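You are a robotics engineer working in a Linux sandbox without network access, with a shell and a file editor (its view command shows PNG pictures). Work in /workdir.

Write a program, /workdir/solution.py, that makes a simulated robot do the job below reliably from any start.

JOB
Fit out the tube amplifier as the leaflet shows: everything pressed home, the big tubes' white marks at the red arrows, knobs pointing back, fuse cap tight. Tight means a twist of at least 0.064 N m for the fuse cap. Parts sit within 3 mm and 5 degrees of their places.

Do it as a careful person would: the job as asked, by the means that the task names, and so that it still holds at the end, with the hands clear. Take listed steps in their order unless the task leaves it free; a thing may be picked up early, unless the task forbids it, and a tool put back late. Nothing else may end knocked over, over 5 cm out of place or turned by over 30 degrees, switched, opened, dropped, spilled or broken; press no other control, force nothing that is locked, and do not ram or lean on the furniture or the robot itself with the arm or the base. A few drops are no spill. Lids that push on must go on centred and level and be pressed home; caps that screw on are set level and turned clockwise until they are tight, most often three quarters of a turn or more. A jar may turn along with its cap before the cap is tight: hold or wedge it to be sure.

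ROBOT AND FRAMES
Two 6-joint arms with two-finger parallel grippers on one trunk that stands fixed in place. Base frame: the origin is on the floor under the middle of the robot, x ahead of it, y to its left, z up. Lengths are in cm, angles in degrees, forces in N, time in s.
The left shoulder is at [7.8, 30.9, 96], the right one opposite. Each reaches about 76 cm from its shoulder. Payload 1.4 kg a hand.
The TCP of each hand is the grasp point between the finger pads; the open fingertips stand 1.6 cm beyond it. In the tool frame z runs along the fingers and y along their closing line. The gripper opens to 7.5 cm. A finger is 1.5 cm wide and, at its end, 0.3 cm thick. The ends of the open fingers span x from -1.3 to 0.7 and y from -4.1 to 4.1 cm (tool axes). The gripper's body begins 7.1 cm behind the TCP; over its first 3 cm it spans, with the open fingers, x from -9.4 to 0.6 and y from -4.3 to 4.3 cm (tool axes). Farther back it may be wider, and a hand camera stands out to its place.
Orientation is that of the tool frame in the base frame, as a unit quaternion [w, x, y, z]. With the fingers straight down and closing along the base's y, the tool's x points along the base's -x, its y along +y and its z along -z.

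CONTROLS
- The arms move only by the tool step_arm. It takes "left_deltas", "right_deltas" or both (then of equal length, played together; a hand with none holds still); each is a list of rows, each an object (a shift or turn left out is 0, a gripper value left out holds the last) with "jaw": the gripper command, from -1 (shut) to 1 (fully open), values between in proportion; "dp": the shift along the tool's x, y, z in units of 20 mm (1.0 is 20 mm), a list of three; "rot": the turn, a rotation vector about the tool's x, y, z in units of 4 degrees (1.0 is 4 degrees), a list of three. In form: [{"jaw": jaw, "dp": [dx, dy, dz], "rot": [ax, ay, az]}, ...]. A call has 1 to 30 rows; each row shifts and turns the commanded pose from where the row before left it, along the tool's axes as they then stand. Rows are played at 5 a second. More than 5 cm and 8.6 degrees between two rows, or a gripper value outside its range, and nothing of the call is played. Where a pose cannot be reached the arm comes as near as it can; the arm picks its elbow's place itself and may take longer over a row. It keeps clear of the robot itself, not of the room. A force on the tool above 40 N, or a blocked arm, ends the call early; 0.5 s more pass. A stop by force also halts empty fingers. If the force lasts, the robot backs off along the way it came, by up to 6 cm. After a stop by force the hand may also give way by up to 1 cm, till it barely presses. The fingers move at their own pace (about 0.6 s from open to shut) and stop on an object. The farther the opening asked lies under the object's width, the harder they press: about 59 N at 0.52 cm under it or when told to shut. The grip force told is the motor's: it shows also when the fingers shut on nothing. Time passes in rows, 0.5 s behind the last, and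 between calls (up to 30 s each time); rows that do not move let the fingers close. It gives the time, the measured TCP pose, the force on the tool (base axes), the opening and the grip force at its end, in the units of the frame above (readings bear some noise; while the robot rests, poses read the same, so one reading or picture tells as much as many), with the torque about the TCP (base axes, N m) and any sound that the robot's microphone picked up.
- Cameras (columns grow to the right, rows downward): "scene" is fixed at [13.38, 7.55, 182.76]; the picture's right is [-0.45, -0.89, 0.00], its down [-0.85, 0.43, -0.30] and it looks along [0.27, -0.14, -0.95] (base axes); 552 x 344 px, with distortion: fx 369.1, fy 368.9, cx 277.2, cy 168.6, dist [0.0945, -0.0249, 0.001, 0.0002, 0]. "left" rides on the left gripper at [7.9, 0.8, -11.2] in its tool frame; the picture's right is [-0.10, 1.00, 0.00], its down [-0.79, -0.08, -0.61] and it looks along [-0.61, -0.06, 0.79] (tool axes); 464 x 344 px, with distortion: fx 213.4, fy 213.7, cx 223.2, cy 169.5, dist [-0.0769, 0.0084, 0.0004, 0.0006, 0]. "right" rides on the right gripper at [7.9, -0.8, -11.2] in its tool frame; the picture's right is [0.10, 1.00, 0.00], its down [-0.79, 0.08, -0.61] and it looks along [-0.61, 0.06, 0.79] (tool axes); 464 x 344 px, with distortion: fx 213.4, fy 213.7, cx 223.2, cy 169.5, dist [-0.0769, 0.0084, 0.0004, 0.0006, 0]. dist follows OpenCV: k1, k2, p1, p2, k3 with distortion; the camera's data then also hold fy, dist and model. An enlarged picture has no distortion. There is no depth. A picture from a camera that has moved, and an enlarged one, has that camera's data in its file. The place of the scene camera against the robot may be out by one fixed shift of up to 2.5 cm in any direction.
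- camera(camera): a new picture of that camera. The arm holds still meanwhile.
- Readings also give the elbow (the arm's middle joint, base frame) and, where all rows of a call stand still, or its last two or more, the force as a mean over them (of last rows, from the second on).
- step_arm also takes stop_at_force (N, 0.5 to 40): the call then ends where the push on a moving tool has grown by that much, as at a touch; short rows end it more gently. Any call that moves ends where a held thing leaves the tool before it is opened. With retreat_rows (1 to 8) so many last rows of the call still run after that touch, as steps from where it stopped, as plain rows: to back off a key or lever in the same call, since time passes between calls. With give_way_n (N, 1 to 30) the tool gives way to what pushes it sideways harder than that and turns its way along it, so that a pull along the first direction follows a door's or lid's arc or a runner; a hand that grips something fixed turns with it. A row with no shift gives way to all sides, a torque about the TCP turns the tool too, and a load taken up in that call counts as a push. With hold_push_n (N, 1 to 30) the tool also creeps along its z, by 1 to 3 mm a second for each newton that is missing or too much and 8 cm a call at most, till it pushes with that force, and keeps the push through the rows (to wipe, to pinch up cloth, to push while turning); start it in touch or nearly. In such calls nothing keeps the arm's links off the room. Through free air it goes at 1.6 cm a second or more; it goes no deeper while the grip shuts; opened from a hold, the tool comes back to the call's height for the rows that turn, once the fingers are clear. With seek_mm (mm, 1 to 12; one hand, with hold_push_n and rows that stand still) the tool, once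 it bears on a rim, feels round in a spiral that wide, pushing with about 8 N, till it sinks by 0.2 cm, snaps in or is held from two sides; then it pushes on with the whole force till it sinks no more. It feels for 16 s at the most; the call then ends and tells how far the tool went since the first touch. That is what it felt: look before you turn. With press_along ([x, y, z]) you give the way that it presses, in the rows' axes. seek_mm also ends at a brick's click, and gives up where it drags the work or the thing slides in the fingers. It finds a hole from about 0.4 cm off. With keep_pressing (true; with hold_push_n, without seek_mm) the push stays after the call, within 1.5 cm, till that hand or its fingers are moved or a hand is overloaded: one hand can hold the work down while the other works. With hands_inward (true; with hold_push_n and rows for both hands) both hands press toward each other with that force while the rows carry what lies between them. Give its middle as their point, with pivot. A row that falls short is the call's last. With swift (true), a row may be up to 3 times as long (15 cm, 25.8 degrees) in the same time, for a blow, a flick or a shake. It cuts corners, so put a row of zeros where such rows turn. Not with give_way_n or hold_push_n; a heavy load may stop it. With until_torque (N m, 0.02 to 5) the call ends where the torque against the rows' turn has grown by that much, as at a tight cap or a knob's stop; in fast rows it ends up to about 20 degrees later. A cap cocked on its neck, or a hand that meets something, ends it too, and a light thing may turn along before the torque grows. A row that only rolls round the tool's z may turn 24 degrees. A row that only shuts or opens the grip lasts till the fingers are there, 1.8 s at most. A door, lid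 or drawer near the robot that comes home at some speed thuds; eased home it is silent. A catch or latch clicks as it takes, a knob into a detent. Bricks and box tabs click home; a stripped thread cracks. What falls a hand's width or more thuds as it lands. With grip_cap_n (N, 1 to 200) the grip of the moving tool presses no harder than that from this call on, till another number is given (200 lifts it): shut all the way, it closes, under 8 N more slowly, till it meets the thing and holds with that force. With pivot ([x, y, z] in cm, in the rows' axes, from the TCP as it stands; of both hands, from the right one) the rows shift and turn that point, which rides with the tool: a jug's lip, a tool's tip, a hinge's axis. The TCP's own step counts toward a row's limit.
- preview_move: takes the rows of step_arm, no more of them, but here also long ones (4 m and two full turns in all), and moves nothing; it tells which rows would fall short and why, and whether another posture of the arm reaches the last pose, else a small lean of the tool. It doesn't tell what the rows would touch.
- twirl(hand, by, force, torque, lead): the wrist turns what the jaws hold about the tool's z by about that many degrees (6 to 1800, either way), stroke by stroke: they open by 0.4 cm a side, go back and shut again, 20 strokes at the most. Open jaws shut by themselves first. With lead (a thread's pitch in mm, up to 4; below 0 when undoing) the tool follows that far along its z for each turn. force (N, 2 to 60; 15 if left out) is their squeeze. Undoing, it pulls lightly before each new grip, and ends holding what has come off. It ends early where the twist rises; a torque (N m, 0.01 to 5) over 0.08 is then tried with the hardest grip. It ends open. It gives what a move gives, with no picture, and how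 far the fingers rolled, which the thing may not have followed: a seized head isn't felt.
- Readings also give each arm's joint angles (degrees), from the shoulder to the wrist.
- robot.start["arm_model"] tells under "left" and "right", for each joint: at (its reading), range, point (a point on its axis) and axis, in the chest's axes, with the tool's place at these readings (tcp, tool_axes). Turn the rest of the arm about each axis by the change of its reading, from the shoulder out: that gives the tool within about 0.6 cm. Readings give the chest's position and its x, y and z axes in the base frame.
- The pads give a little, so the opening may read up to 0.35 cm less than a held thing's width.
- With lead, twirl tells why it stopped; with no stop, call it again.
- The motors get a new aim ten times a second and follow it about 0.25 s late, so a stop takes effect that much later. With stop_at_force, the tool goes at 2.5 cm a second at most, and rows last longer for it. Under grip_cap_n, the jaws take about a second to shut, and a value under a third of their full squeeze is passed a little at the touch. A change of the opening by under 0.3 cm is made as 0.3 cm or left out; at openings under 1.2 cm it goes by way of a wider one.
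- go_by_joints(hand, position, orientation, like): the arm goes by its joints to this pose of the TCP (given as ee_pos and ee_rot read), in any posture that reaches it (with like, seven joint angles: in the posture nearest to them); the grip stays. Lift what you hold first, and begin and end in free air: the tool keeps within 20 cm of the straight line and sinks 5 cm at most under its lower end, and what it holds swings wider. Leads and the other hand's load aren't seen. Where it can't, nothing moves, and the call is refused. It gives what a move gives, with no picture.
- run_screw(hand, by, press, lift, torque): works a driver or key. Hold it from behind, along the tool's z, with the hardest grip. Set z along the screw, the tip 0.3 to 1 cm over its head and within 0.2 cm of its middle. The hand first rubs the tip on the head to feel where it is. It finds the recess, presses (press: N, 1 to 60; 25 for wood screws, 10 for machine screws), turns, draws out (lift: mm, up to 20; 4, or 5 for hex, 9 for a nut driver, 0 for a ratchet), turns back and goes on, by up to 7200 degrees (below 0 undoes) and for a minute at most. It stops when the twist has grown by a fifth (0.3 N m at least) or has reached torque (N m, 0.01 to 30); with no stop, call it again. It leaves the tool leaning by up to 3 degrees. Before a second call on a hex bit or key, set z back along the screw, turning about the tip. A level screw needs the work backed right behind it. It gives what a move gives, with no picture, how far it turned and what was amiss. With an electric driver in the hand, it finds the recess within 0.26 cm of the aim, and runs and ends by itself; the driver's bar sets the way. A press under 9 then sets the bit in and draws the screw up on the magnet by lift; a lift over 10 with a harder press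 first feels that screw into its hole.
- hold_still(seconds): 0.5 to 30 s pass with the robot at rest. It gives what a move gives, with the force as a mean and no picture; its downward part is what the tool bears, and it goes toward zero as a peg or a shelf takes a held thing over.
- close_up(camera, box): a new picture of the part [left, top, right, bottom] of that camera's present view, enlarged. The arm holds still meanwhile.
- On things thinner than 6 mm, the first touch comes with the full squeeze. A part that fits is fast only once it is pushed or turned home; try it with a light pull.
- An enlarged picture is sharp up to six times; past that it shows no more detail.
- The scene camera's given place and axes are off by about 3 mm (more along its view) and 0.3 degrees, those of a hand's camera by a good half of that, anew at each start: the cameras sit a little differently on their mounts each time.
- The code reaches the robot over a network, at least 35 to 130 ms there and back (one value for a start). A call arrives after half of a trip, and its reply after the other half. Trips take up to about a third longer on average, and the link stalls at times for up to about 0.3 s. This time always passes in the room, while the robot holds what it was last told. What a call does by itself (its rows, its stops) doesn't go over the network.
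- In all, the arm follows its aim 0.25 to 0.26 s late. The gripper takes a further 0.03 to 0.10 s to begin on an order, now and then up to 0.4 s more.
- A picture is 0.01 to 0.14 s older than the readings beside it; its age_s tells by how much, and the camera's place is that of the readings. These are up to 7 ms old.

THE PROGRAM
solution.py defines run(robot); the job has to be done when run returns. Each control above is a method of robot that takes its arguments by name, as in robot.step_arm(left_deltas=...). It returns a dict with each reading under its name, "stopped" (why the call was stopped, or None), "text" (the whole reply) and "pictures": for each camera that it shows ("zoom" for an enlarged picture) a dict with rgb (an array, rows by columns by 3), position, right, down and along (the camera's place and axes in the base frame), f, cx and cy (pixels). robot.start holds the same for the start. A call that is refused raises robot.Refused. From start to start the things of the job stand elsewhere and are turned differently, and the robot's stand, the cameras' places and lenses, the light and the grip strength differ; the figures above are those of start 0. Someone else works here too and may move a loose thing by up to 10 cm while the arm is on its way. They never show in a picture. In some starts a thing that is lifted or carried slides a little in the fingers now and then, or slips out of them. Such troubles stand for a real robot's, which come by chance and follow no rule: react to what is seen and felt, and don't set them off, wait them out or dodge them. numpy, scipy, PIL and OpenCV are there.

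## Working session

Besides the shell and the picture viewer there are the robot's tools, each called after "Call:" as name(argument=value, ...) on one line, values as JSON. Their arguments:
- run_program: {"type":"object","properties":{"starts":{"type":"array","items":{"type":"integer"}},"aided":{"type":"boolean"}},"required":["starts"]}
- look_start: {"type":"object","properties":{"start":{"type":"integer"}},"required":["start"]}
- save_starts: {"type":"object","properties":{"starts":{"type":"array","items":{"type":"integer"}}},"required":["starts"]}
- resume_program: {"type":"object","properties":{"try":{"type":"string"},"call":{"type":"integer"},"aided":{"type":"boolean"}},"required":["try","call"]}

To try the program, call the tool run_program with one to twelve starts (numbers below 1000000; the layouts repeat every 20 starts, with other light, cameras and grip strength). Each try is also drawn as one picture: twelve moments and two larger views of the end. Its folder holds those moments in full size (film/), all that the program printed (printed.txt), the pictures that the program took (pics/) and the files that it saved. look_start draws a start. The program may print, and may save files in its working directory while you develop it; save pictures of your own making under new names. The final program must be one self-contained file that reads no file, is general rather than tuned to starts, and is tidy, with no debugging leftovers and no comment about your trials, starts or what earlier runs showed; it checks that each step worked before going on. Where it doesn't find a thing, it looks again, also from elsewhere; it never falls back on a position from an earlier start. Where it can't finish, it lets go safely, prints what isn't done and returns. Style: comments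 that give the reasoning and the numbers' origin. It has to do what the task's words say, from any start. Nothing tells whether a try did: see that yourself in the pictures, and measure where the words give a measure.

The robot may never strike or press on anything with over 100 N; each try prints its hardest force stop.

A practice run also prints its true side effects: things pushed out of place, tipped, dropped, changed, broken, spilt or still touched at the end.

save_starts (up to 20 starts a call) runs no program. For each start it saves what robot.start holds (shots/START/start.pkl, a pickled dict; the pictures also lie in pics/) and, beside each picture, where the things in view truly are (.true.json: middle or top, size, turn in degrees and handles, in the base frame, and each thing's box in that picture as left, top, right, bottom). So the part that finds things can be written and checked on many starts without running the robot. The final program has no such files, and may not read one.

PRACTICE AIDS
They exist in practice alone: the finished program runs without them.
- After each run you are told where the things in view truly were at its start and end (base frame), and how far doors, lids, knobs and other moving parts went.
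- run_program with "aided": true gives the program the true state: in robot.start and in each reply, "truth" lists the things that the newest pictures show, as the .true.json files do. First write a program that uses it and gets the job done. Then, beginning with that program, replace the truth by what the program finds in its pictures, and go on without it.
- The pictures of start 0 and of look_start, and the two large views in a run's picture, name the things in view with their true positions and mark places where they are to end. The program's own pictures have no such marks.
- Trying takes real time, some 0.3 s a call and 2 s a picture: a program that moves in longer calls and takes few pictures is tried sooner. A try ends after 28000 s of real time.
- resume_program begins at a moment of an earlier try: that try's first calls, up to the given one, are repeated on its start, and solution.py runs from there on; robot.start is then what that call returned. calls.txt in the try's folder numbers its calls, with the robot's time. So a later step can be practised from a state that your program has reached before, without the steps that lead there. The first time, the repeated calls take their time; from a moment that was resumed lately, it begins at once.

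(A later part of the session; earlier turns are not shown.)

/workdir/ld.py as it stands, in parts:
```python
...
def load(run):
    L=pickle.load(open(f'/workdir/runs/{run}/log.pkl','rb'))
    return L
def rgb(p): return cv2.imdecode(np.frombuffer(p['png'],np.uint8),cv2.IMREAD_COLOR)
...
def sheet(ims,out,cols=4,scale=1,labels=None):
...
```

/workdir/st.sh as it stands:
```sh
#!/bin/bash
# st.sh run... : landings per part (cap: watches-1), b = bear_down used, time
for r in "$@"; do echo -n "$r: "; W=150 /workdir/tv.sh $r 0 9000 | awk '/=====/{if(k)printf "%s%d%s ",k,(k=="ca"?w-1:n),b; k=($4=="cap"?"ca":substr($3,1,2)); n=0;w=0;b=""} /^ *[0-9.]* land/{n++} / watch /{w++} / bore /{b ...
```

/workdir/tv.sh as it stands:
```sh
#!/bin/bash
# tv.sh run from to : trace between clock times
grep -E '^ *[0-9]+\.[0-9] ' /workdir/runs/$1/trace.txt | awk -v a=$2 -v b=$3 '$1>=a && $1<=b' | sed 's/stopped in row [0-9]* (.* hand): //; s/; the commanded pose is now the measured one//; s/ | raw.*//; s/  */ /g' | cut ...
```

Call:
run_program(starts=[26,46,27,28,29,30,31,32,33,34,35,36], aided=true)

```text
start 26: the program ran to its end; ended at 149 s after 139 calls; force stops 0; side effects: none; picture: runs/026_start26/film.png
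truly, at the start (base frame, cm): rectifier tube middle [53.0, 30.0, 79.6], turned -55.0 degrees; output tube middle [45.5, 22.5, 80.7], turned -140.0 degrees; output tube middle [45.5, 30.0, 80.7], turned -70.0 degrees; driver tube middle [59.5, -21.5, 78.6], turned -90.0 degrees; driver tube middle [59.5, -26.7, 78.6], turned -90.0 degrees; driver tube middle [59.5, -31.9, 78.6], turned -90.0 degrees; tube shield middle [52.0, -21.1, 78.4], turned -90.0 degrees; tube shield middle [52.0, -26.7, 78.4], turned -90.0 degrees; tube shield middle [52.0, -32.3, 78.4], turned -90.0 degrees; fuse cap middle [60.0, 24.0, 76.6], turned -90.0 degrees; pointer knob middle [43.7, -12.8, 76.4], turned -65.0 degrees; pointer knob middle [43.7, -18.6, 76.4], turned -130.0 degrees; pointer knob middle [43.7, -24.4, 76.4], turned -25.0 degrees; pointer knob middle [43.7, -30.2, 76.4], turned -105.0 degrees; amplifier kit board middle [55.0, 0.0, 75.7], turned -90.0 degrees; amplifier chassis middle [58.0, 0.0, 81.2], turned -90.0 degrees
truly, at the end (base frame, cm): rectifier tube middle [53.0, 30.0, 79.6], turned -55.0 degrees; output tube middle [58.0, 6.5, 85.6], turned -90.0 degrees; output tube middle [58.0, 0.0, 85.6], turned -91.0 degrees; driver tube middle [59.5, -21.5, 78.6], turned -90.0 degrees; driver tube middle [59.5, -26.7, 78.6], turned -90.0 degrees; driver tube middle [59.5, -31.9, 78.6], turned -90.0 degrees; tube shield middle [52.0, -21.1, 78.4], turned -90.0 degrees; tube shield middle [52.0, -26.7, 78.4], turned -90.0 degrees; tube shield middle [52.0, -32.3, 78.4], turned -90.0 degrees; fuse cap middle [60.0, 24.0, 76.6], turned -90.0 degrees; pointer knob middle [43.7, -12.8, 76.4], turned -65.0 degrees; pointer knob middle [43.7, -18.6, 76.4], turned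 -130.0 degrees; pointer knob middle [43.7, -24.4, 76.4], turned -25.0 degrees; pointer knob middle [43.7, -30.2, 76.4], turned -105.0 degrees; amplifier chassis middle [58.0, 0.0, 81.2], turned -90.0 degrees; amplifier kit board middle [55.0, 0.0, 75.7], turned -90.0 degrees

start 46: the program ran to its end; ended at 160 s after 141 calls; force stops 0; side effects: none; picture: runs/026_start46/film.png
truly, at the start (base frame, cm): rectifier tube middle [53.0, 30.0, 79.6], turned -55.0 degrees; output tube middle [45.5, 22.5, 80.7], turned -140.0 degrees; output tube middle [45.5, 30.0, 80.7], turned -70.0 degrees; driver tube middle [59.5, -21.5, 78.6], turned -90.0 degrees; driver tube middle [59.5, -26.7, 78.6], turned -90.0 degrees; driver tube middle [59.5, -31.9, 78.6], turned -90.0 degrees; tube shield middle [52.0, -21.1, 78.4], turned -90.0 degrees; tube shield middle [52.0, -26.7, 78.4], turned -90.0 degrees; tube shield middle [52.0, -32.3, 78.4], turned -90.0 degrees; fuse cap middle [60.0, 24.0, 76.6], turned -90.0 degrees; pointer knob middle [43.7, -12.8, 76.4], turned -65.0 degrees; pointer knob middle [43.7, -18.6, 76.4], turned -130.0 degrees; pointer knob middle [43.7, -24.4, 76.4], turned -25.0 degrees
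truly, at the end (base frame, cm): rectifier tube middle [53.0, 30.0, 79.6], turned -55.0 degrees; output tube middle [58.0, 6.5, 85.6], turned -90.0 degrees; output tube middle [58.0, 0.0, 85.6], turned -90.0 degrees; driver tube middle [59.5, -21.5, 78.6], turned -90.0 degrees; driver tube middle [59.5, -26.7, 78.6], turned -90.0 degrees; driver tube middle [59.5, -31.9, 78.6], turned -90.0 degrees; tube shield middle [52.0, -21.1, 78.4], turned -90.0 degrees; tube shield middle [52.0, -32.3, 78.4], turned -90.0 degrees; fuse cap middle [60.0, 24.0, 76.6], turned -90.0 degrees; pointer knob middle [43.7, -12.8, 76.4], turned -65.0 degrees; pointer knob middle [43.7, -18.6, 76.4], turned -130.0 degrees; pointer knob middle [43.7, -24.4, 76.4], turned -25.0 degrees; amplifier chassis middle [58.0, 0.0, 81.2], turned -90.0 degrees; amplifier kit board middle [55.0, 0.0, 75.7], turned -90.0 degrees; amplifier leaflet middle [84.0, 0.0, 87.8], turned -90.0 degrees

start 27: the program ran to its end; ended at 150 s after 142 calls; force stops 0; side effects: none; picture: runs/026_start27/film.png
truly, at the start (base frame, cm): rectifier tube middle [53.0, 30.0, 79.6], turned -55.0 degrees; output tube middle [45.5, 22.5, 80.7], turned -140.0 degrees; output tube middle [45.5, 30.0, 80.7], turned -70.0 degrees; driver tube middle [59.5, -21.5, 78.6], turned -90.0 degrees; driver tube middle [59.5, -26.7, 78.6], turned -90.0 degrees; driver tube middle [59.5, -31.9, 78.6], turned -90.0 degrees; tube shield middle [52.0, -21.1, 78.4], turned -90.0 degrees; tube shield middle [52.0, -26.7, 78.4], turned -90.0 degrees; tube shield middle [52.0, -32.3, 78.4], turned -90.0 degrees; fuse cap middle [60.0, 24.0, 76.6], turned -90.0 degrees; pointer knob middle [43.7, -12.8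, 76.4], turned -65.0 degrees; pointer knob middle [43.7, -18.6, 76.4], turned -130.0 degrees; pointer knob middle [43.7, -24.4, 76.4], turned -25.0 degrees; pointer knob middle [43.7, -30.2, 76.4], turned -105.0 degrees
truly, at the end (base frame, cm): rectifier tube middle [53.0, 30.0, 79.6], turned -55.0 degrees; output tube middle [58.0, 6.5, 85.6], turned -90.0 degrees; output tube middle [58.0, 0.0, 85.6], turned -91.0 degrees; driver tube middle [59.5, -21.5, 78.6], turned -90.0 degrees; driver tube middle [59.5, -26.7, 78.6], turned -90.0 degrees; driver tube middle [59.5, -31.9, 78.6], turned -90.0 degrees; tube shield middle [52.0, -21.1, 78.4], turned -90.0 degrees; tube shield middle [52.0, -26.7, 78.4], turned -90.0 degrees; tube shield middle [52.0, -32.3, 78.4], turned -90.0 degrees; fuse cap middle [60.0, 24.0, 76.6], turned -90.0 degrees; pointer knob middle [43.7, -12.8, 76.4], turned -65.0 degrees; pointer knob middle [43.7, -18.6, 76.4], turned -130.0 degrees; pointer knob middle [43.7, -24.4, 76.4], turned -25.0 degrees; pointer knob middle [43.7, -30.2, 76.4], turned -105.0 degrees; amplifier chassis middle [58.0, 0.0, 81.2], turned -90.0 degrees; amplifier kit board middle [55.0, 0.0, 75.7], turned -90.0 degrees

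start 28: the program ran to its end; ended at 152 s after 145 calls; force stops 0; side effects: none; picture: runs/026_start28/film.png
truly, at the start (base frame, cm): rectifier tube middle [53.0, 30.0, 79.6], turned -55.0 degrees; output tube middle [45.5, 22.5, 80.7], turned -140.0 degrees; output tube middle [45.5, 30.0, 80.7], turned -70.0 degrees; driver tube middle [59.5, -21.5, 78.6], turned -90.0 degrees; driver tube middle [59.5, -26.7, 78.6], turned -90.0 degrees; driver tube middle [59.5, -31.9, 78.6], turned -90.0 degrees; tube shield middle [52.0, -21.1, 78.4], turned -90.0 degrees; tube shield middle [52.0, -26.7, 78.4], turned -90.0 degrees; tube shield middle [52.0, -32.3, 78.4], turned -90.0 degrees; fuse cap middle [60.0, 24.0, 76.6], turned -90.0 degrees; pointer knob middle [43.7, -12.8, 76.4], turned -65.0 degrees; pointer knob middle [43.7, -18.6, 76.4], turned -130.0 degrees; pointer knob middle [43.7, -24.4, 76.4], turned -25.0 degrees; pointer knob middle [43.7, -30.2, 76.4], turned -105.0 degrees
truly, at the end (base frame, cm): rectifier tube middle [53.0, 30.0, 79.6], turned -55.0 degrees; output tube middle [58.0, 6.5, 85.6], turned -90.0 degrees; output tube middle [58.0, 0.0, 85.6], turned -86.0 degrees; driver tube middle [59.5, -21.5, 78.6], turned -90.0 degrees; driver tube middle [59.5, -26.7, 78.6], turned -90.0 degrees; driver tube middle [59.5, -31.9, 78.6], turned -90.0 degrees; tube shield middle [52.0, -21.1, 78.4], turned -90.0 degrees; tube shield middle [52.0, -26.7, 78.4], turned -90.0 degrees; tube shield middle [52.0, -32.3, 78.4], turned -90.0 degrees; fuse cap middle [60.0, 24.0, 76.6], turned -90.0 degrees; pointer knob middle [43.7, -12.8, 76.4], turned -65.0 degrees; pointer knob middle [43.7, -18.6, 76.4],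 turned -130.0 degrees; pointer knob middle [43.7, -24.4, 76.4], turned -25.0 degrees; pointer knob middle [43.7, -30.2, 76.4], turned -105.0 degrees; amplifier chassis middle [58.0, 0.0, 81.2], turned -90.0 degrees; amplifier kit board middle [55.0, 0.0, 75.7], turned -90.0 degrees

start 29: the program ran to its end; ended at 146 s after 141 calls; force stops 0; side effects: none; picture: runs/026_start29/film.png
truly, at the start (base frame, cm): cartridge fuse middle [53.5, 21.5, 77.0], turned -90.0 degrees; rectifier tube middle [53.0, 30.0, 79.6], turned -55.0 degrees; output tube middle [45.5, 22.5, 80.7], turned -140.0 degrees; output tube middle [45.5, 30.0, 80.7], turned -70.0 degrees; driver tube middle [59.5, -21.5, 78.6], turned -90.0 degrees; driver tube middle [59.5, -26.7, 78.6], turned -90.0 degrees; driver tube middle [59.5, -31.9, 78.6], turned -90.0 degrees; tube shield middle [52.0, -21.1, 78.4], turned -90.0 degrees; tube shield middle [52.0, -26.7, 78.4], turned -90.0 degrees; tube shield middle [52.0, -32.3, 78.4], turned -90.0 degrees; fuse cap middle [60.0, 24.0, 76.6], turned -90.0 degrees; pointer knob middle [43.7, -12.8, 76.4], turned -65.0 degrees; pointer knob middle [43.7, -18.6, 76.4], turned -130.0 degrees; pointer knob middle [43.7, -24.4, 76.4], turned -25.0 degrees; pointer knob middle [43.7, -30.2, 76.4], turned -105.0 degrees
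truly, at the end (base frame, cm): cartridge fuse middle [53.5, 21.5, 77.0], turned -90.0 degrees; rectifier tube middle [53.0, 30.0, 79.6], turned -55.0 degrees; output tube middle [58.0, 6.5, 85.6], turned -90.0 degrees; output tube middle [58.0, 0.0, 85.6], turned -91.0 degrees; driver tube middle [59.5, -21.5, 78.6], turned -90.0 degrees; driver tube middle [59.5, -26.7, 78.6], turned -90.0 degrees; driver tube middle [59.5, -31.9, 78.6], turned -90.0 degrees; tube shield middle [52.0, -21.1, 78.4], turned -90.0 degrees; tube shield middle [52.0, -26.7, 78.4], turned -90.0 degrees; tube shield middle [52.0, -32.3, 78.4], turned -90.0 degrees; fuse cap middle [60.0, 24.0, 76.6], turned -90.0 degrees; pointer knob middle [43.7, -12.8, 76.4], turned -65.0 degrees; pointer knob middle [43.7, -18.6, 76.4], turned -130.0 degrees; pointer knob middle [43.7, -24.4, 76.4], turned -25.0 degrees; pointer knob middle [43.7, -30.2, 76.4], turned -105.0 degrees; amplifier chassis middle [58.0, 0.0, 81.2], turned -90.0 degrees

start 30: the program ran to its end; ended at 145 s after 142 calls; force stops 0; side effects: none; picture: runs/026_start30/film.png
truly, at the start (base frame, cm): rectifier tube middle [53.0, 30.0, 79.6], turned -55.0 degrees; output tube middle [45.5, 22.5, 80.7], turned -140.0 degrees; output tube middle [45.5, 30.0, 80.7], turned -70.0 degrees; driver tube middle [59.5, -21.5, 78.6], turned -90.0 degrees; driver tube middle [59.5, -26.7, 78.6], turned -90.0 degrees; driver tube middle [59.5, -31.9, 78.6], turned -90.0 degrees; tube shield middle [52.0, -21.1, 78.4], turned -90.0 degrees; tube shield middle [52.0, -26.7, 78.4], turned -90.0 degrees; tube shield middle [52.0, -32.3, 78.4], turned -90.0 degrees; fuse cap middle [60.0, 24.0, 76.6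], turned -90.0 degrees; pointer knob middle [43.7, -12.8, 76.4], turned -65.0 degrees; pointer knob middle [43.7, -18.6, 76.4], turned -130.0 degrees; pointer knob middle [43.7, -24.4, 76.4], turned -25.0 degrees; pointer knob middle [43.7, -30.2, 76.4], turned -105.0 degrees; amplifier kit board middle [55.0, 0.0, 75.7], turned -90.0 degrees; amplifier chassis middle [58.0, 0.0, 81.2], turned -90.0 degrees
truly, at the end (base frame, cm): rectifier tube middle [53.0, 30.0, 79.6], turned -55.0 degrees; output tube middle [58.0, 6.5, 85.6], turned -89.0 degrees; output tube middle [58.0, 0.0, 85.6], turned -90.0 degrees; driver tube middle [59.5, -21.5, 78.6], turned -90.0 degrees; driver tube middle [59.5, -26.7, 78.6], turned -90.0 degrees; driver tube middle [59.5, -31.9, 78.6], turned -90.0 degrees; tube shield middle [52.0, -21.1, 78.4], turned -90.0 degrees; tube shield middle [52.0, -26.7, 78.4], turned -90.0 degrees; tube shield middle [52.0, -32.3, 78.4], turned -90.0 degrees; fuse cap middle [60.0, 24.0, 76.6], turned -90.0 degrees; pointer knob middle [43.7, -12.8, 76.4], turned -65.0 degrees; pointer knob middle [43.7, -18.6, 76.4], turned -130.0 degrees; pointer knob middle [43.7, -24.4, 76.4], turned -25.0 degrees; pointer knob middle [43.7, -30.2, 76.4], turned -105.0 degrees; amplifier chassis middle [58.0, 0.0, 81.2], turned -90.0 degrees; amplifier kit board middle [55.0, 0.0, 75.7], turned -90.0 degrees

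start 31: the program ran to its end; ended at 184 s after 192 calls; force stops 0; side effects: none; picture: runs/026_start31/film.png
truly, at the start (base frame, cm): rectifier tube middle [53.0, 30.0, 79.6], turned -55.0 degrees; output tube middle [45.5, 22.5, 80.7], turned -140.0 degrees; driver tube middle [59.5, -21.5, 78.6], turned -90.0 degrees; driver tube middle [59.5, -26.7, 78.6], turned -90.0 degrees; driver tube middle [59.5, -31.9, 78.6], turned -90.0 degrees; tube shield middle [52.0, -21.1, 78.4], turned -90.0 degrees; tube shield middle [52.0, -26.7, 78.4], turned -90.0 degrees; tube shield middle [52.0, -32.3, 78.4], turned -90.0 degrees; fuse cap middle [60.0, 24.0, 76.6], turned -90.0 degrees; pointer knob middle [43.7, -12.8, 76.4], turned -65.0 degrees; pointer knob middle [43.7, -18.6, 76.4], turned -130.0 degrees; pointer knob middle [43.7, -24.4, 76.4], turned -25.0 degrees; pointer knob middle [43.7, -30.2, 76.4], turned -105.0 degrees
truly, at the end (base frame, cm): rectifier tube middle [53.0, 30.0, 79.6], turned -55.0 degrees; output tube middle [58.0, 6.5, 85.6], turned -90.0 degrees; output tube middle [58.0, 0.0, 85.6], turned -91.0 degrees; driver tube middle [59.5, -21.5, 78.6], turned -90.0 degrees; driver tube middle [59.5, -26.7, 78.6], turned -90.0 degrees; driver tube middle [59.5, -31.9, 78.6], turned -90.0 degrees; tube shield middle [52.0, -21.1, 78.4], turned -90.0 degrees; tube shield middle [52.0, -26.7, 78.4], turned -90.0 degrees; tube shield middle [52.0, -32.3, 78.4], turned -90.0 degrees; fuse cap middle [60.0, 24.0, 76.6], turned -90.0 degrees; pointer knob middle [43.7, -12.8, 76.4], turned -65.0 degrees; pointer knob middle [43.7, -18.6, 76.4], turned -130.0 degrees; pointer knob middle [43.7, -24.4, 76.4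], turned -25.0 degrees; pointer knob middle [43.7, -30.2, 76.4], turned -105.0 degrees; amplifier chassis middle [58.0, 0.0, 81.2], turned -90.0 degrees; amplifier kit board middle [55.0, 0.0, 75.7], turned -90.0 degrees

start 32: the program ran to its end; ended at 2 s after 3 calls; force stops 0; side effects: none; picture: runs/026_start32/film.png
truly, at the start (base frame, cm): rectifier tube middle [53.0, 30.0, 79.6], turned -55.0 degrees; output tube middle [45.5, 22.5, 80.7], turned -140.0 degrees; output tube middle [45.5, 30.0, 80.7], turned -70.0 degrees; driver tube middle [59.5, -21.5, 78.6], turned -90.0 degrees; driver tube middle [59.5, -26.7, 78.6], turned -90.0 degrees; driver tube middle [59.5, -31.9, 78.6], turned -90.0 degrees; tube shield middle [52.0, -21.1, 78.4], turned -90.0 degrees; tube shield middle [52.0, -26.7, 78.4], turned -90.0 degrees; tube shield middle [52.0, -32.3, 78.4], turned -90.0 degrees; fuse cap middle [60.0, 24.0, 76.6], turned -90.0 degrees; pointer knob middle [43.7, -12.8, 76.4], turned -65.0 degrees; pointer knob middle [43.7, -18.6, 76.4], turned -130.0 degrees; pointer knob middle [43.7, -24.4, 76.4], turned -25.0 degrees; pointer knob middle [43.7, -30.2, 76.4], turned -105.0 degrees
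truly, at the end (base frame, cm): rectifier tube middle [53.0, 30.0, 79.6], turned -55.0 degrees; output tube middle [45.5, 22.5, 80.7], turned -140.0 degrees; output tube middle [45.5, 30.0, 80.7], turned -70.0 degrees; driver tube middle [59.5, -21.5, 78.6], turned -90.0 degrees; driver tube middle [59.5, -26.7, 78.6], turned -90.0 degrees; driver tube middle [59.5, -31.9, 78.6], turned -90.0 degrees; tube shield middle [52.0, -21.1, 78.4], turned -90.0 degrees; tube shield middle [52.0, -26.7, 78.4], turned -90.0 degrees; tube shield middle [52.0, -32.3, 78.4], turned -90.0 degrees; fuse cap middle [60.0, 24.0, 76.6], turned -90.0 degrees; pointer knob middle [43.7, -12.8, 76.4], turned -65.0 degrees; pointer knob middle [43.7, -18.6, 76.4], turned -130.0 degrees; pointer knob middle [43.7, -24.4, 76.4], turned -25.0 degrees; pointer knob middle [43.7, -30.2, 76.4], turned -105.0 degrees
 raise Trouble("the amplifier isn't to be seen")
<run_path>.Trouble: the amplifier isn't to be seen

start 33: the program ran to its end; ended at 146 s after 142 calls; force stops 0; side effects: none; picture: runs/026_start33/film.png
truly, at the start (base frame, cm): rectifier tube middle [53.0, 30.0, 79.6], turned -55.0 degrees; output tube middle [45.5, 22.5, 80.7], turned -140.0 degrees; output tube middle [45.5, 30.0, 80.7], turned -70.0 degrees; driver tube middle [59.5, -21.5, 78.6], turned -90.0 degrees; driver tube middle [59.5, -26.7, 78.6], turned -90.0 degrees; driver tube middle [59.5, -31.9, 78.6], turned -90.0 degrees; tube shield middle [52.0, -21.1, 78.4], turned -90.0 degrees; tube shield middle [52.0, -26.7, 78.4], turned -90.0 degrees; tube shield middle [52.0, -32.3, 78.4], turned -90.0 degrees; fuse cap middle [60.0, 24.0, 76.6], turned -90.0 degrees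; pointer knob middle [43.7, -12.8, 76.4], turned -65.0 degrees; pointer knob middle [43.7, -18.6, 76.4], turned -130.0 degrees; pointer knob middle [43.7, -24.4, 76.4], turned -25.0 degrees; pointer knob middle [43.7, -30.2, 76.4], turned -105.0 degrees
truly, at the end (base frame, cm): rectifier tube middle [53.0, 30.0, 79.6], turned -55.0 degrees; output tube middle [58.0, 6.5, 85.6], turned -90.0 degrees; output tube middle [58.0, 0.0, 85.6], turned -90.0 degrees; driver tube middle [59.5, -21.5, 78.6], turned -90.0 degrees; driver tube middle [59.5, -26.7, 78.6], turned -90.0 degrees; driver tube middle [59.5, -31.9, 78.6], turned -90.0 degrees; tube shield middle [52.0, -21.1, 78.4], turned -90.0 degrees; tube shield middle [52.0, -26.7, 78.4], turned -90.0 degrees; tube shield middle [52.0, -32.3, 78.4], turned -90.0 degrees; fuse cap middle [60.0, 24.0, 76.6], turned -90.0 degrees; pointer knob middle [43.7, -12.8, 76.4], turned -65.0 degrees; pointer knob middle [43.7, -18.6, 76.4], turned -130.0 degrees; pointer knob middle [43.7, -24.4, 76.4], turned -25.0 degrees; amplifier chassis middle [58.0, 0.0, 81.2], turned -90.0 degrees; amplifier kit board middle [55.0, 0.0, 75.7], turned -90.0 degrees; amplifier leaflet middle [84.0, 0.0, 87.8], turned -90.0 degrees

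start 34: the program ran to its end; ended at 164 s after 144 calls; force stops 0; side effects: none; picture: runs/026_start34/film.png
truly, at the start (base frame, cm): rectifier tube middle [53.0, 30.0, 79.6], turned -55.0 degrees; output tube middle [45.5, 22.5, 80.7], turned -140.0 degrees; output tube middle [45.5, 30.0, 80.7], turned -70.0 degrees; driver tube middle [59.5, -21.5, 78.6], turned -90.0 degrees; driver tube middle [59.5, -26.7, 78.6], turned -90.0 degrees; driver tube middle [59.5, -31.9, 78.6], turned -90.0 degrees; tube shield middle [52.0, -21.1, 78.4], turned -90.0 degrees; tube shield middle [52.0, -26.7, 78.4], turned -90.0 degrees; tube shield middle [52.0, -32.3, 78.4], turned -90.0 degrees; fuse cap middle [60.0, 24.0, 76.6], turned -90.0 degrees; pointer knob middle [43.7, -12.8, 76.4], turned -65.0 degrees; pointer knob middle [43.7, -18.6, 76.4], turned -130.0 degrees; pointer knob middle [43.7, -24.4, 76.4], turned -25.0 degrees; pointer knob middle [43.7, -30.2, 76.4], turned -105.0 degrees
truly, at the end (base frame, cm): rectifier tube middle [53.0, 30.0, 79.6], turned -55.0 degrees; output tube middle [58.0, 6.5, 85.6], turned -90.0 degrees; output tube middle [58.0, 0.0, 85.6], turned -90.0 degrees; driver tube middle [59.5, -21.5, 78.6], turned -90.0 degrees; driver tube middle [59.5, -26.7, 78.6], turned -90.0 degrees; driver tube middle [59.5, -31.9, 78.6], turned -90.0 degrees; tube shield middle [52.0, -21.1, 78.4], turned -90.0 degrees; tube shield middle [52.0, -26.7, 78.4], turned -90.0 degrees; tube shield middle [52.0, -32.3, 78.4], turned -90.0 degrees; fuse cap middle [60.0, 24.0, 76.6], turned -90.0 degrees; pointer knob middle [43.7, -12.8, 76.4], turned -65.0 degrees; pointer knob middle [43.7, -18.6, 76.4],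 turned -130.0 degrees; pointer knob middle [43.7, -24.4, 76.4], turned -25.0 degrees; amplifier chassis middle [58.0, 0.0, 81.2], turned -90.0 degrees; amplifier kit board middle [55.0, 0.0, 75.7], turned -90.0 degrees; amplifier leaflet middle [84.0, 0.0, 87.8], turned -90.0 degrees

start 35: the program ran to its end; ended at 159 s after 143 calls; force stops 0; side effects: none; picture: runs/026_start35/film.png
truly, at the start (base frame, cm): cartridge fuse middle [53.5, 21.5, 77.0], turned -90.0 degrees; rectifier tube middle [53.0, 30.0, 79.6], turned -55.0 degrees; output tube middle [45.5, 22.5, 80.7], turned -140.0 degrees; output tube middle [45.5, 30.0, 80.7], turned -70.0 degrees; driver tube middle [59.5, -21.5, 78.6], turned -90.0 degrees; driver tube middle [59.5, -26.7, 78.6], turned -90.0 degrees; driver tube middle [59.5, -31.9, 78.6], turned -90.0 degrees; tube shield middle [52.0, -21.1, 78.4], turned -90.0 degrees; tube shield middle [52.0, -26.7, 78.4], turned -90.0 degrees; tube shield middle [52.0, -32.3, 78.4], turned -90.0 degrees; fuse cap middle [60.0, 24.0, 76.6], turned -90.0 degrees; pointer knob middle [43.7, -12.8, 76.4], turned -65.0 degrees; pointer knob middle [43.7, -18.6, 76.4], turned -130.0 degrees; pointer knob middle [43.7, -24.4, 76.4], turned -25.0 degrees; pointer knob middle [43.7, -30.2, 76.4], turned -105.0 degrees
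truly, at the end (base frame, cm): cartridge fuse middle [53.5, 21.5, 77.0], turned -90.0 degrees; rectifier tube middle [53.0, 30.0, 79.6], turned -55.0 degrees; output tube middle [58.0, 6.5, 85.6], turned -91.0 degrees; output tube middle [58.0, 0.0, 85.6], turned -91.0 degrees; driver tube middle [59.5, -21.5, 78.6], turned -90.0 degrees; driver tube middle [59.5, -26.7, 78.6], turned -90.0 degrees; driver tube middle [59.5, -31.9, 78.6], turned -90.0 degrees; tube shield middle [52.0, -21.1, 78.4], turned -90.0 degrees; tube shield middle [52.0, -26.7, 78.4], turned -90.0 degrees; tube shield middle [52.0, -32.3, 78.4], turned -90.0 degrees; fuse cap middle [60.0, 24.0, 76.6], turned -90.0 degrees; pointer knob middle [43.7, -12.8, 76.4], turned -65.0 degrees; pointer knob middle [43.7, -18.6, 76.4], turned -130.0 degrees; pointer knob middle [43.7, -24.4, 76.4], turned -25.0 degrees; pointer knob middle [43.7, -30.2, 76.4], turned -105.0 degrees; amplifier chassis middle [58.0, 0.0, 81.2], turned -90.0 degrees

start 36: the program ran to its end; ended at 162 s after 150 calls; force stops 1, the hardest at 43 N; side effects: none; picture: runs/026_start36/film.png
truly, at the start (base frame, cm): rectifier tube middle [53.0, 30.0, 79.6], turned -55.0 degrees; output tube middle [45.5, 22.5, 80.7], turned -140.0 degrees; output tube middle [45.5, 30.0, 80.7], turned -70.0 degrees; driver tube middle [59.5, -21.5, 78.6], turned -90.0 degrees; driver tube middle [59.5, -26.7, 78.6], turned -90.0 degrees; driver tube middle [59.5, -31.9, 78.6], turned -90.0 degrees; tube shield middle [52.0, -21.1, 78.4], turned -90.0 degrees; tube shield middle [52.0, -26.7, 78.4], turned -90.0 degrees; tube shield middle [52.0, -32.3, 78.4], turned -90.0 degrees; fuse cap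 middle [60.0, 24.0, 76.6], turned -90.0 degrees; pointer knob middle [43.7, -12.8, 76.4], turned -65.0 degrees; pointer knob middle [43.7, -18.6, 76.4], turned -130.0 degrees; pointer knob middle [43.7, -24.4, 76.4], turned -25.0 degrees; pointer knob middle [43.7, -30.2, 76.4], turned -105.0 degrees
truly, at the end (base frame, cm): rectifier tube middle [53.0, 30.0, 79.6], turned -55.0 degrees; output tube middle [58.0, 6.5, 85.6], turned -92.0 degrees; output tube middle [58.0, 0.0, 85.6], turned -91.0 degrees; driver tube middle [59.5, -21.5, 78.6], turned -90.0 degrees; driver tube middle [59.5, -26.7, 78.6], turned -90.0 degrees; driver tube middle [59.5, -31.9, 78.6], turned -90.0 degrees; tube shield middle [52.0, -21.1, 78.4], turned -90.0 degrees; tube shield middle [52.0, -32.3, 78.4], turned -90.0 degrees; fuse cap middle [60.0, 24.0, 76.6], turned -90.0 degrees; pointer knob middle [43.7, -12.8, 76.4], turned -65.0 degrees; pointer knob middle [43.7, -18.6, 76.4], turned -130.0 degrees; pointer knob middle [43.7, -24.4, 76.4], turned -25.0 degrees; pointer knob middle [43.7, -30.2, 76.4], turned -105.0 degrees; amplifier chassis middle [58.0, 0.0, 81.2], turned -90.0 degrees; amplifier kit board middle [55.0, 0.0, 75.7], turned -90.0 degrees; amplifier leaflet middle [84.0, 0.0, 87.8], turned -90.0 degrees
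```

```bash
cd /workdir; ./st.sh $(ls runs | grep ^026); grep -l SLID runs/026*/trace.txt; for s in 26 28; do echo == $s; grep -E " watch |pressed|taken|bore" runs/026_start$s/trace.txt | sed 's/  */ /g; s/ | raw.*//' | cut -c1-150 | head -6; done; echo == 36;  grep -B6 -A6 -E "force" runs/026_start36/trace.txt | sed 's/  */ /g; s/ | raw.*//' | cut -c1-170; cat src/c_kit.py
```

```text
026_start26: ou1b ou1b  148.2s
026_start27: ou1b ou1b  149.4s
026_start28: ou1b ou1b  151.6s
026_start29: ou1b ou1b  145.7s
026_start30: ou1b ou1b  144.3s
026_start31: ou1b ou1b  183.5s
026_start32: 0  0.0s
026_start33: ou1b ou1b  145.6s
026_start34: ou1b ou1b  163.2s
026_start35: ou1b ou1b  157.9s
026_start36: ou1b ou2b  161.1s
026_start46: ou1b ou1b  159.7s
runs/026_start36/trace.txt
== 26
 51.0 taken 2.91 inside [2.65 0.01 3.8 ]
 59.9 watch sh 0.89/309 [1.7] M [-0.48 0.14 3.64] y-179.8 t0.3 err [-0.06 0.05 0. ] yaw 1.2 tilt 1
 66.1 watch sh 0.88/309 [1.9] M [ 0.22 -0.04 2.17] y179.9 t0.3 err [-0.07 0.03 -0.07] yaw 0.9 tilt 1
 85.5 bore [ 0.31 -0.33 0.01] F [-3.3 2.3 0.6]
 85.5 pressed True slip [ 0.01 -0.02 -0. ]
 110.9 taken 2.86 inside [3.61 0.08 2.95]
== 28
 49.1 taken 2.98 inside [ 3.12 -0.08 3.5 ]
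 57.0 watch sh 0.77/223 [1.9] - [0.33 0.46 3.55] y179.8 t3.0 err [ 0.1 0.04 -0.1 ] yaw 1.8 tilt 3
 63.2 watch sh 0.76/216 [0.77, 0.76] [3.8] - [-0.43 0.03 1.74] y179.9 t4.1 err [ 0.08 -0.08 -0.11] yaw -4.1 tilt 5
 83.3 bore [ 0.15 -0.89 -0.09] F [ 3.3 0.6 -0.4]
 83.3 pressed True slip [ 0.01 -0.05 0.01]
 111.1 taken 3.04 inside [3.19 0.07 3.28]
== 36
 132.7 aim [ 0.22 -0.22 1.43] F [-0.5 0. -0.1]
 137.3 watch sh 0.74/219 SLID [2.3] M [-0.2 6.7 1.69] y180.0 t0.7 err [-0.06 0.06 -0.05] yaw -0.0 tilt 0
 142.3 land [-0.2 -0.02 1.14] F [-0.8 0. -1.2]
 143.5 aim [-0.38 0.06 0.03] F [ 1.3 -0.6 0.9]
 146.2 aim [-0.28 -0.01 0.09] F [ 2.6 -1.2 4.8]
 147.6 aim [-0.28 -0.03 0.09] F [ 1.6 -1.6 4.4]
 152.2 !! 141 stopped in row 8 (left hand): the force on the tool passed its limit at 43 N (the readings are from after the stop); the commanded pose is now the measured 
 153.8 aim [ 1.36 -0.22 0.16] F [-5. 2. 2.6]
 155.0 bore [ 1.34 -0.21 0.19] F [-2.8 1.5 0.2]
 155.0 pressed True slip [ 0.09 -0.03 -0.06]
 156.6 aim [ 1.34 -0.21 0.19] F [-2.4 0.2 0.5]
 161.1 RESYNC [ 0.1 -0.26 0.9 -2.03 0.87 0.15]
 161.1 look False sh 0.73/25 inn [ 0. 0. 0. -0. -0. -0.]


# ------------------------------------------------------------------ the kit
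# The kit's own shape, measured by fitting it to many hand-camera views. Its frame has the origin in the middle
# of the chassis top, x toward the back (the transformers), y to the left, z up. Where the kit stands, and
# where its parts are, is found anew in the pictures.

MAT_Z = -5.06
MAT = (-16.1, 10.1, -34.1, 34.1)                       # x from, to, y from, to
CHASSIS = (-10.0, 10.0, -17.0, 17.0, MAT_Z, -0.06)     # the same, then z from, to; the print lies 0.06 above the top
TRANSFORMERS = [(4.4, 9.8, 6.7, 15.3, 0.0, 6.6), (4.4, 9.4, -3.5, 3.5, 0.0, 5.4)]
STANDS = {"output": (-15.0, -10.0, 20.0, 32.5, MAT_Z, -3.4), "rectifier": (-7.5, -2.5, 27.5, 32.5, MAT_Z, -3.4),
          "fuse": (-6.0, -3.0, 20.0, 23.0, MAT_Z, -3.76), "driver": (-0.3, 3.3, -33.8, -19.5, MAT_Z, -3.81)}
LEAFLET = (12.0, 30.0, -18.0, 18.0, MAT_Z, 8.0)        # its foot; higher up it leans away
RECTIFIER_SOCKET, OUTPUT_SOCKETS = (0.0, 13.0), [(0.0, 0.0), (0.0, 6.5)]
DRIVER_SOCKETS = [(6.0, -12.5), (0.0, -6.5), (0.0, -12.5)]
FUSE_HOLDER = (-6.6, 13.0)
SHAFTS = [(-6.6, 4.5), (-6.6, -1.0), (-6.6, -6.5), (-6.6, -12.0)]
OCTAL_TOP, NOVAL_TOP, HOLDER_TOP, SHAFT_TOP = 1.5, 0.84, 2.13, 1.42
BOXES = [CHASSIS, *TRANSFORMERS, *STANDS.values()]
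# Upright cylinders as x, y, radius, z from, to.
FIXED_POSTS = ([(*xy, 1.7, 0.0, OCTAL_TOP) for xy in [RECTIFIER_SOCKET] + OUTPUT_SOCKETS]
               + [(*xy, 1.1, 0.0, NOVAL_TOP) for xy in DRIVER_SOCKETS] + [(*FUSE_HOLDER, 0.85, 0.0, 1.3),
                                                                           (*FUSE_HOLDER, 0.55, 0.0, HOLDER_TOP)]
               + [(*xy, 0.35, 0.0, SHAFT_TOP) for xy in SHAFTS])


def within(points, box, margin):
    return ((points[..., :2] > np.array(box[0:4:2]) - margin) & (points[..., :2] < np.array(box[1:4:2]) + margin)).all(-1)


def outline(x0, x1, y0, y1, z, pitch, **style):
    """The sides of a level rectangle, anticlockwise from above: right, back, left, front."""
    corners = [(x0, y0, z), (x1, y0, z), (x1, y1, z), (x0, y1, z)]
    return [line(corners[i], corners[(i + 1) % 4], pitch, **style) for i in range(4)]


def kit_edges():
    """Every edge of the bare kit that shows well in any light."""
    pieces = [line((-4.1, -16, 0), (-4.1, 16, 0), look=DARK_LINE, width=0.1)]     # the printed red line
    angle = np.radians(np.linspace(-135, 135, 11))                                # the scale round each shaft
    spokes = np.stack([np.cos(angle), np.sin(angle), 0 * angle], 1)
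    pieces += [Edges(np.array([*xy, 0]) + 1.55 * spokes, spokes, DARK_LINE, 0.07, 1.5) for xy in SHAFTS]
    for x, y in [RECTIFIER_SOCKET] + OUTPUT_SOCKETS:
        arrow = [(x - 1.73, y, 0), (x - 2.63, y + 0.41, 0), (x - 2.63, y - 0.41, 0)]
        pieces += [line(arrow[i], arrow[(i + 1) % 3], 0.42, look=LIGHTER) for i in range(3)]
        pieces += [circle((x, y, OCTAL_TOP - 0.03), 0.992, 12), circle((x, y, OCTAL_TOP + 0.02), 1.718, 16, weight=0.5)]
    pieces += [circle((*xy, NOVAL_TOP), 0.625, 10, look=LIGHTER) for xy in DRIVER_SOCKETS]
    pieces += [circle((*FUSE_HOLDER, HOLDER_TOP), 0.28, 8, look=LIGHTER, weight=0.5),
               circle((*FUSE_HOLDER, 0.04), 0.86, 12, side=1, look=LIGHTER)]
    right, back, left, front = outline(*CHASSIS[:4], -0.095, 0.6, look=DARKER)
    back.look, back.weight = np.full(len(back), STEP), back.weight * 0.3          # against table or leaflet
    pieces += [right, back, left, front]
    pieces += outline(*MAT, MAT_Z, 0.8, look=LESS_BLUE)
    for stand in STANDS.values():
        pieces += outline(*stand[:4], stand[5], 0.65)
    return joined(pieces)


KIT_EDGES = kit_edges()


def hidden(eye, points, posts):
    """Which points are out of sight from the eye, behind the kit's boxes or behind upright posts."""
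    ray = points - eye
    ray = np.where(np.abs(ray) < 1e-9, 1e-9, ray)
    end = 1 - 0.25 / np.linalg.norm(ray, axis=1)       # a point is not hidden by the surface that it lies on
    covered = np.zeros(len(points), bool)
    for box in BOXES:
        a, b = (np.array(box[0::2]) + 0.05 - eye) / ray, (np.array(box[1::2]) - 0.05 - eye) / ray
        enter, leave = np.minimum(a, b).max(1), np.maximum(a, b).min(1)
        covered |= (enter < leave) & (enter < end) & (leave > 0)
    flat = (ray[:, :2] ** 2).sum(1)
    for x, y, radius, z0, z1 in FIXED_POSTS + posts:
        to = np.array([x, y]) - eye[:2]
        middle = ray[:, :2] @ to / flat
        half2 = middle ** 2 - (to @ to - radius ** 2) / flat
        half = np.sqrt(np.maximum(half2, 0))
        a, b = (z0 - eye[2]) / ray[:, 2], (z1 - 0.03 - eye[2]) / ray[:, 2]
        enter, leave = np.maximum(middle - half, np.minimum(a, b)), np.minimum(middle + half, np.maximum(a, b))
        covered |= (half2 > 0) & (enter < leave) & (enter < end) & (leave > 0)
    return covered


def kit_model(camera, posts, covered=None, slip=(0.0, 0.0, 0.0)):
    """The model for fit_edges that moves the camera (six parameters, kit's frame) and the mat under the chassis (three)."""
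    def model(x, chosen):
        T = moved(camera, x[:6])
        if chosen is None:
            eye, points = T[:3, 3], KIT_EDGES.points
            seen = apply(inverse(T), points)
            keep = (seen[:, 2] > 3) & (((eye - points) * KIT_EDGES.facing).sum(1) >= 0)
            keep &= ~hidden(eye, points, posts)
            chosen = KIT_EDGES[keep if covered is None else keep & ~covered(seen)]
        dx, dy, angle = x[6:] + slip
        edges, on_mat = chosen.placed(inverse(T)), chosen.points[:, 2] < -1
        edges.points[on_mat] = apply(inverse(T) @ pose(turn(angle * UP), (dx, dy, 0)), chosen.points[on_mat])
        return edges, chosen
    return model


def find_kit(shot):
    """The kit's pose in the base frame from a picture taken from above, with the share of edges that agree.

    The picture is laid flat at about table height, and a plan of the blue mat with the pale chassis on it is
    tried at every place and turn. Fitting the edges then gives the true height, from the kit's known size.
    """
    cell, height = 1.0, 77.0
    xs, ys = np.arange(0, 120, cell), np.arange(-75, 75, cell)
    grid = np.stack(np.broadcast_arrays(xs[:, None], ys[None, :], height), -1)
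    pixels = shot.pixels(apply(inverse(shot.told), grid))
    red, green, blue = np.moveaxis(shot.sample(pixels) + 8, -1, 0)
    inside = shot.holds(pixels, 0)
    mat = (np.clip((blue / red - 1.1) * 3, 0, 1) * inside).astype(np.float32)
    pale = (np.clip(np.minimum(blue, green) / 60 - 0.8, 0, 1) * (blue > 0.55 * red) * (1 - mat) * inside).astype(np.float32)
    span = np.arange(-42, 43) * cell
    plan = np.stack(np.broadcast_arrays(span[:, None], span[None, :], 0.0), -1)

    best = []
    for yaw in range(-180, 180, 4):
        local = plan @ turn_z(yaw)
        top = within(local, CHASSIS, 0)
        want_mat = np.where(within(local, MAT, 0), 1.0 - 2 * top, -1.0 * within(local, MAT, 4))
        score = cv2.filter2D(mat, -1, np.float32(want_mat), borderType=cv2.BORDER_CONSTANT)
        score += 0.5 * cv2.filter2D(pale, -1, np.float32(top), borderType=cv2.BORDER_CONSTANT)
        i, j = np.unravel_index(score.argmax(), score.shape)
        best.append((score[i, j], yaw, xs[i], ys[j]))
    _, yaw, x, y = max(best)
    guess = pose(turn_z(yaw), (x, y, height - MAT_Z - 1.5))

    def model(x, chosen):
        camera = inverse(moved(guess, x)) @ shot.told
        return kit_model(camera, [])(np.zeros(9), chosen)

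    sight = unit(guess[:3, 3] - shot.told[:3, 3])
    covariance = np.diag(np.array([1.5, 1.5, 1.0, 0.005, 0.005, 0.04]) ** 2)
    covariance[:3, :3] += 4.0 ** 2 * np.outer(sight, sight)       # the height was a guess
    fit = locate_edges([shot], model, np.zeros(6), covariance, 30)
    found = moved(guess, fit.x)
    return pose(turn([0, 0, turn_vector(found[:3, :3])[2]]), found[:3, 3]), fit.share
```

```bash
cd /workdir && ls runs/026_start32/pics | head; python3 - <<'E'
from ld import *
L=load('026_start32'); p=L[0][2]['pictures']['scene']; print({k:v for k,v in p.items() if k!='png'})
sheet([rgb(p)],'v/a.png',1,2)
E
```

```text
000_left.json
000_left.png
000_right.json
000_right.png
000_scene.json
000_scene.png
001_scene.json
001_scene.png
002_scene.json
002_scene.png
{'position': array([  14.47, -104.15,  168.06]), 'right': array([ 0.9546, -0.2978,  0.    ]), 'down': array([-0.1788, -0.573 , -0.7998]), 'along': array([ 0.2382,  0.7635, -0.6002]), 'f': 458.5, 'cx': 277.2, 'cy': 168.6, 'fy': 458.3, 'dist': array([ 0.0945, -0.0249,  0.001 ,  0.0002,  0.    ]), 'model': 'radial', 'age_s': 0.037}
```

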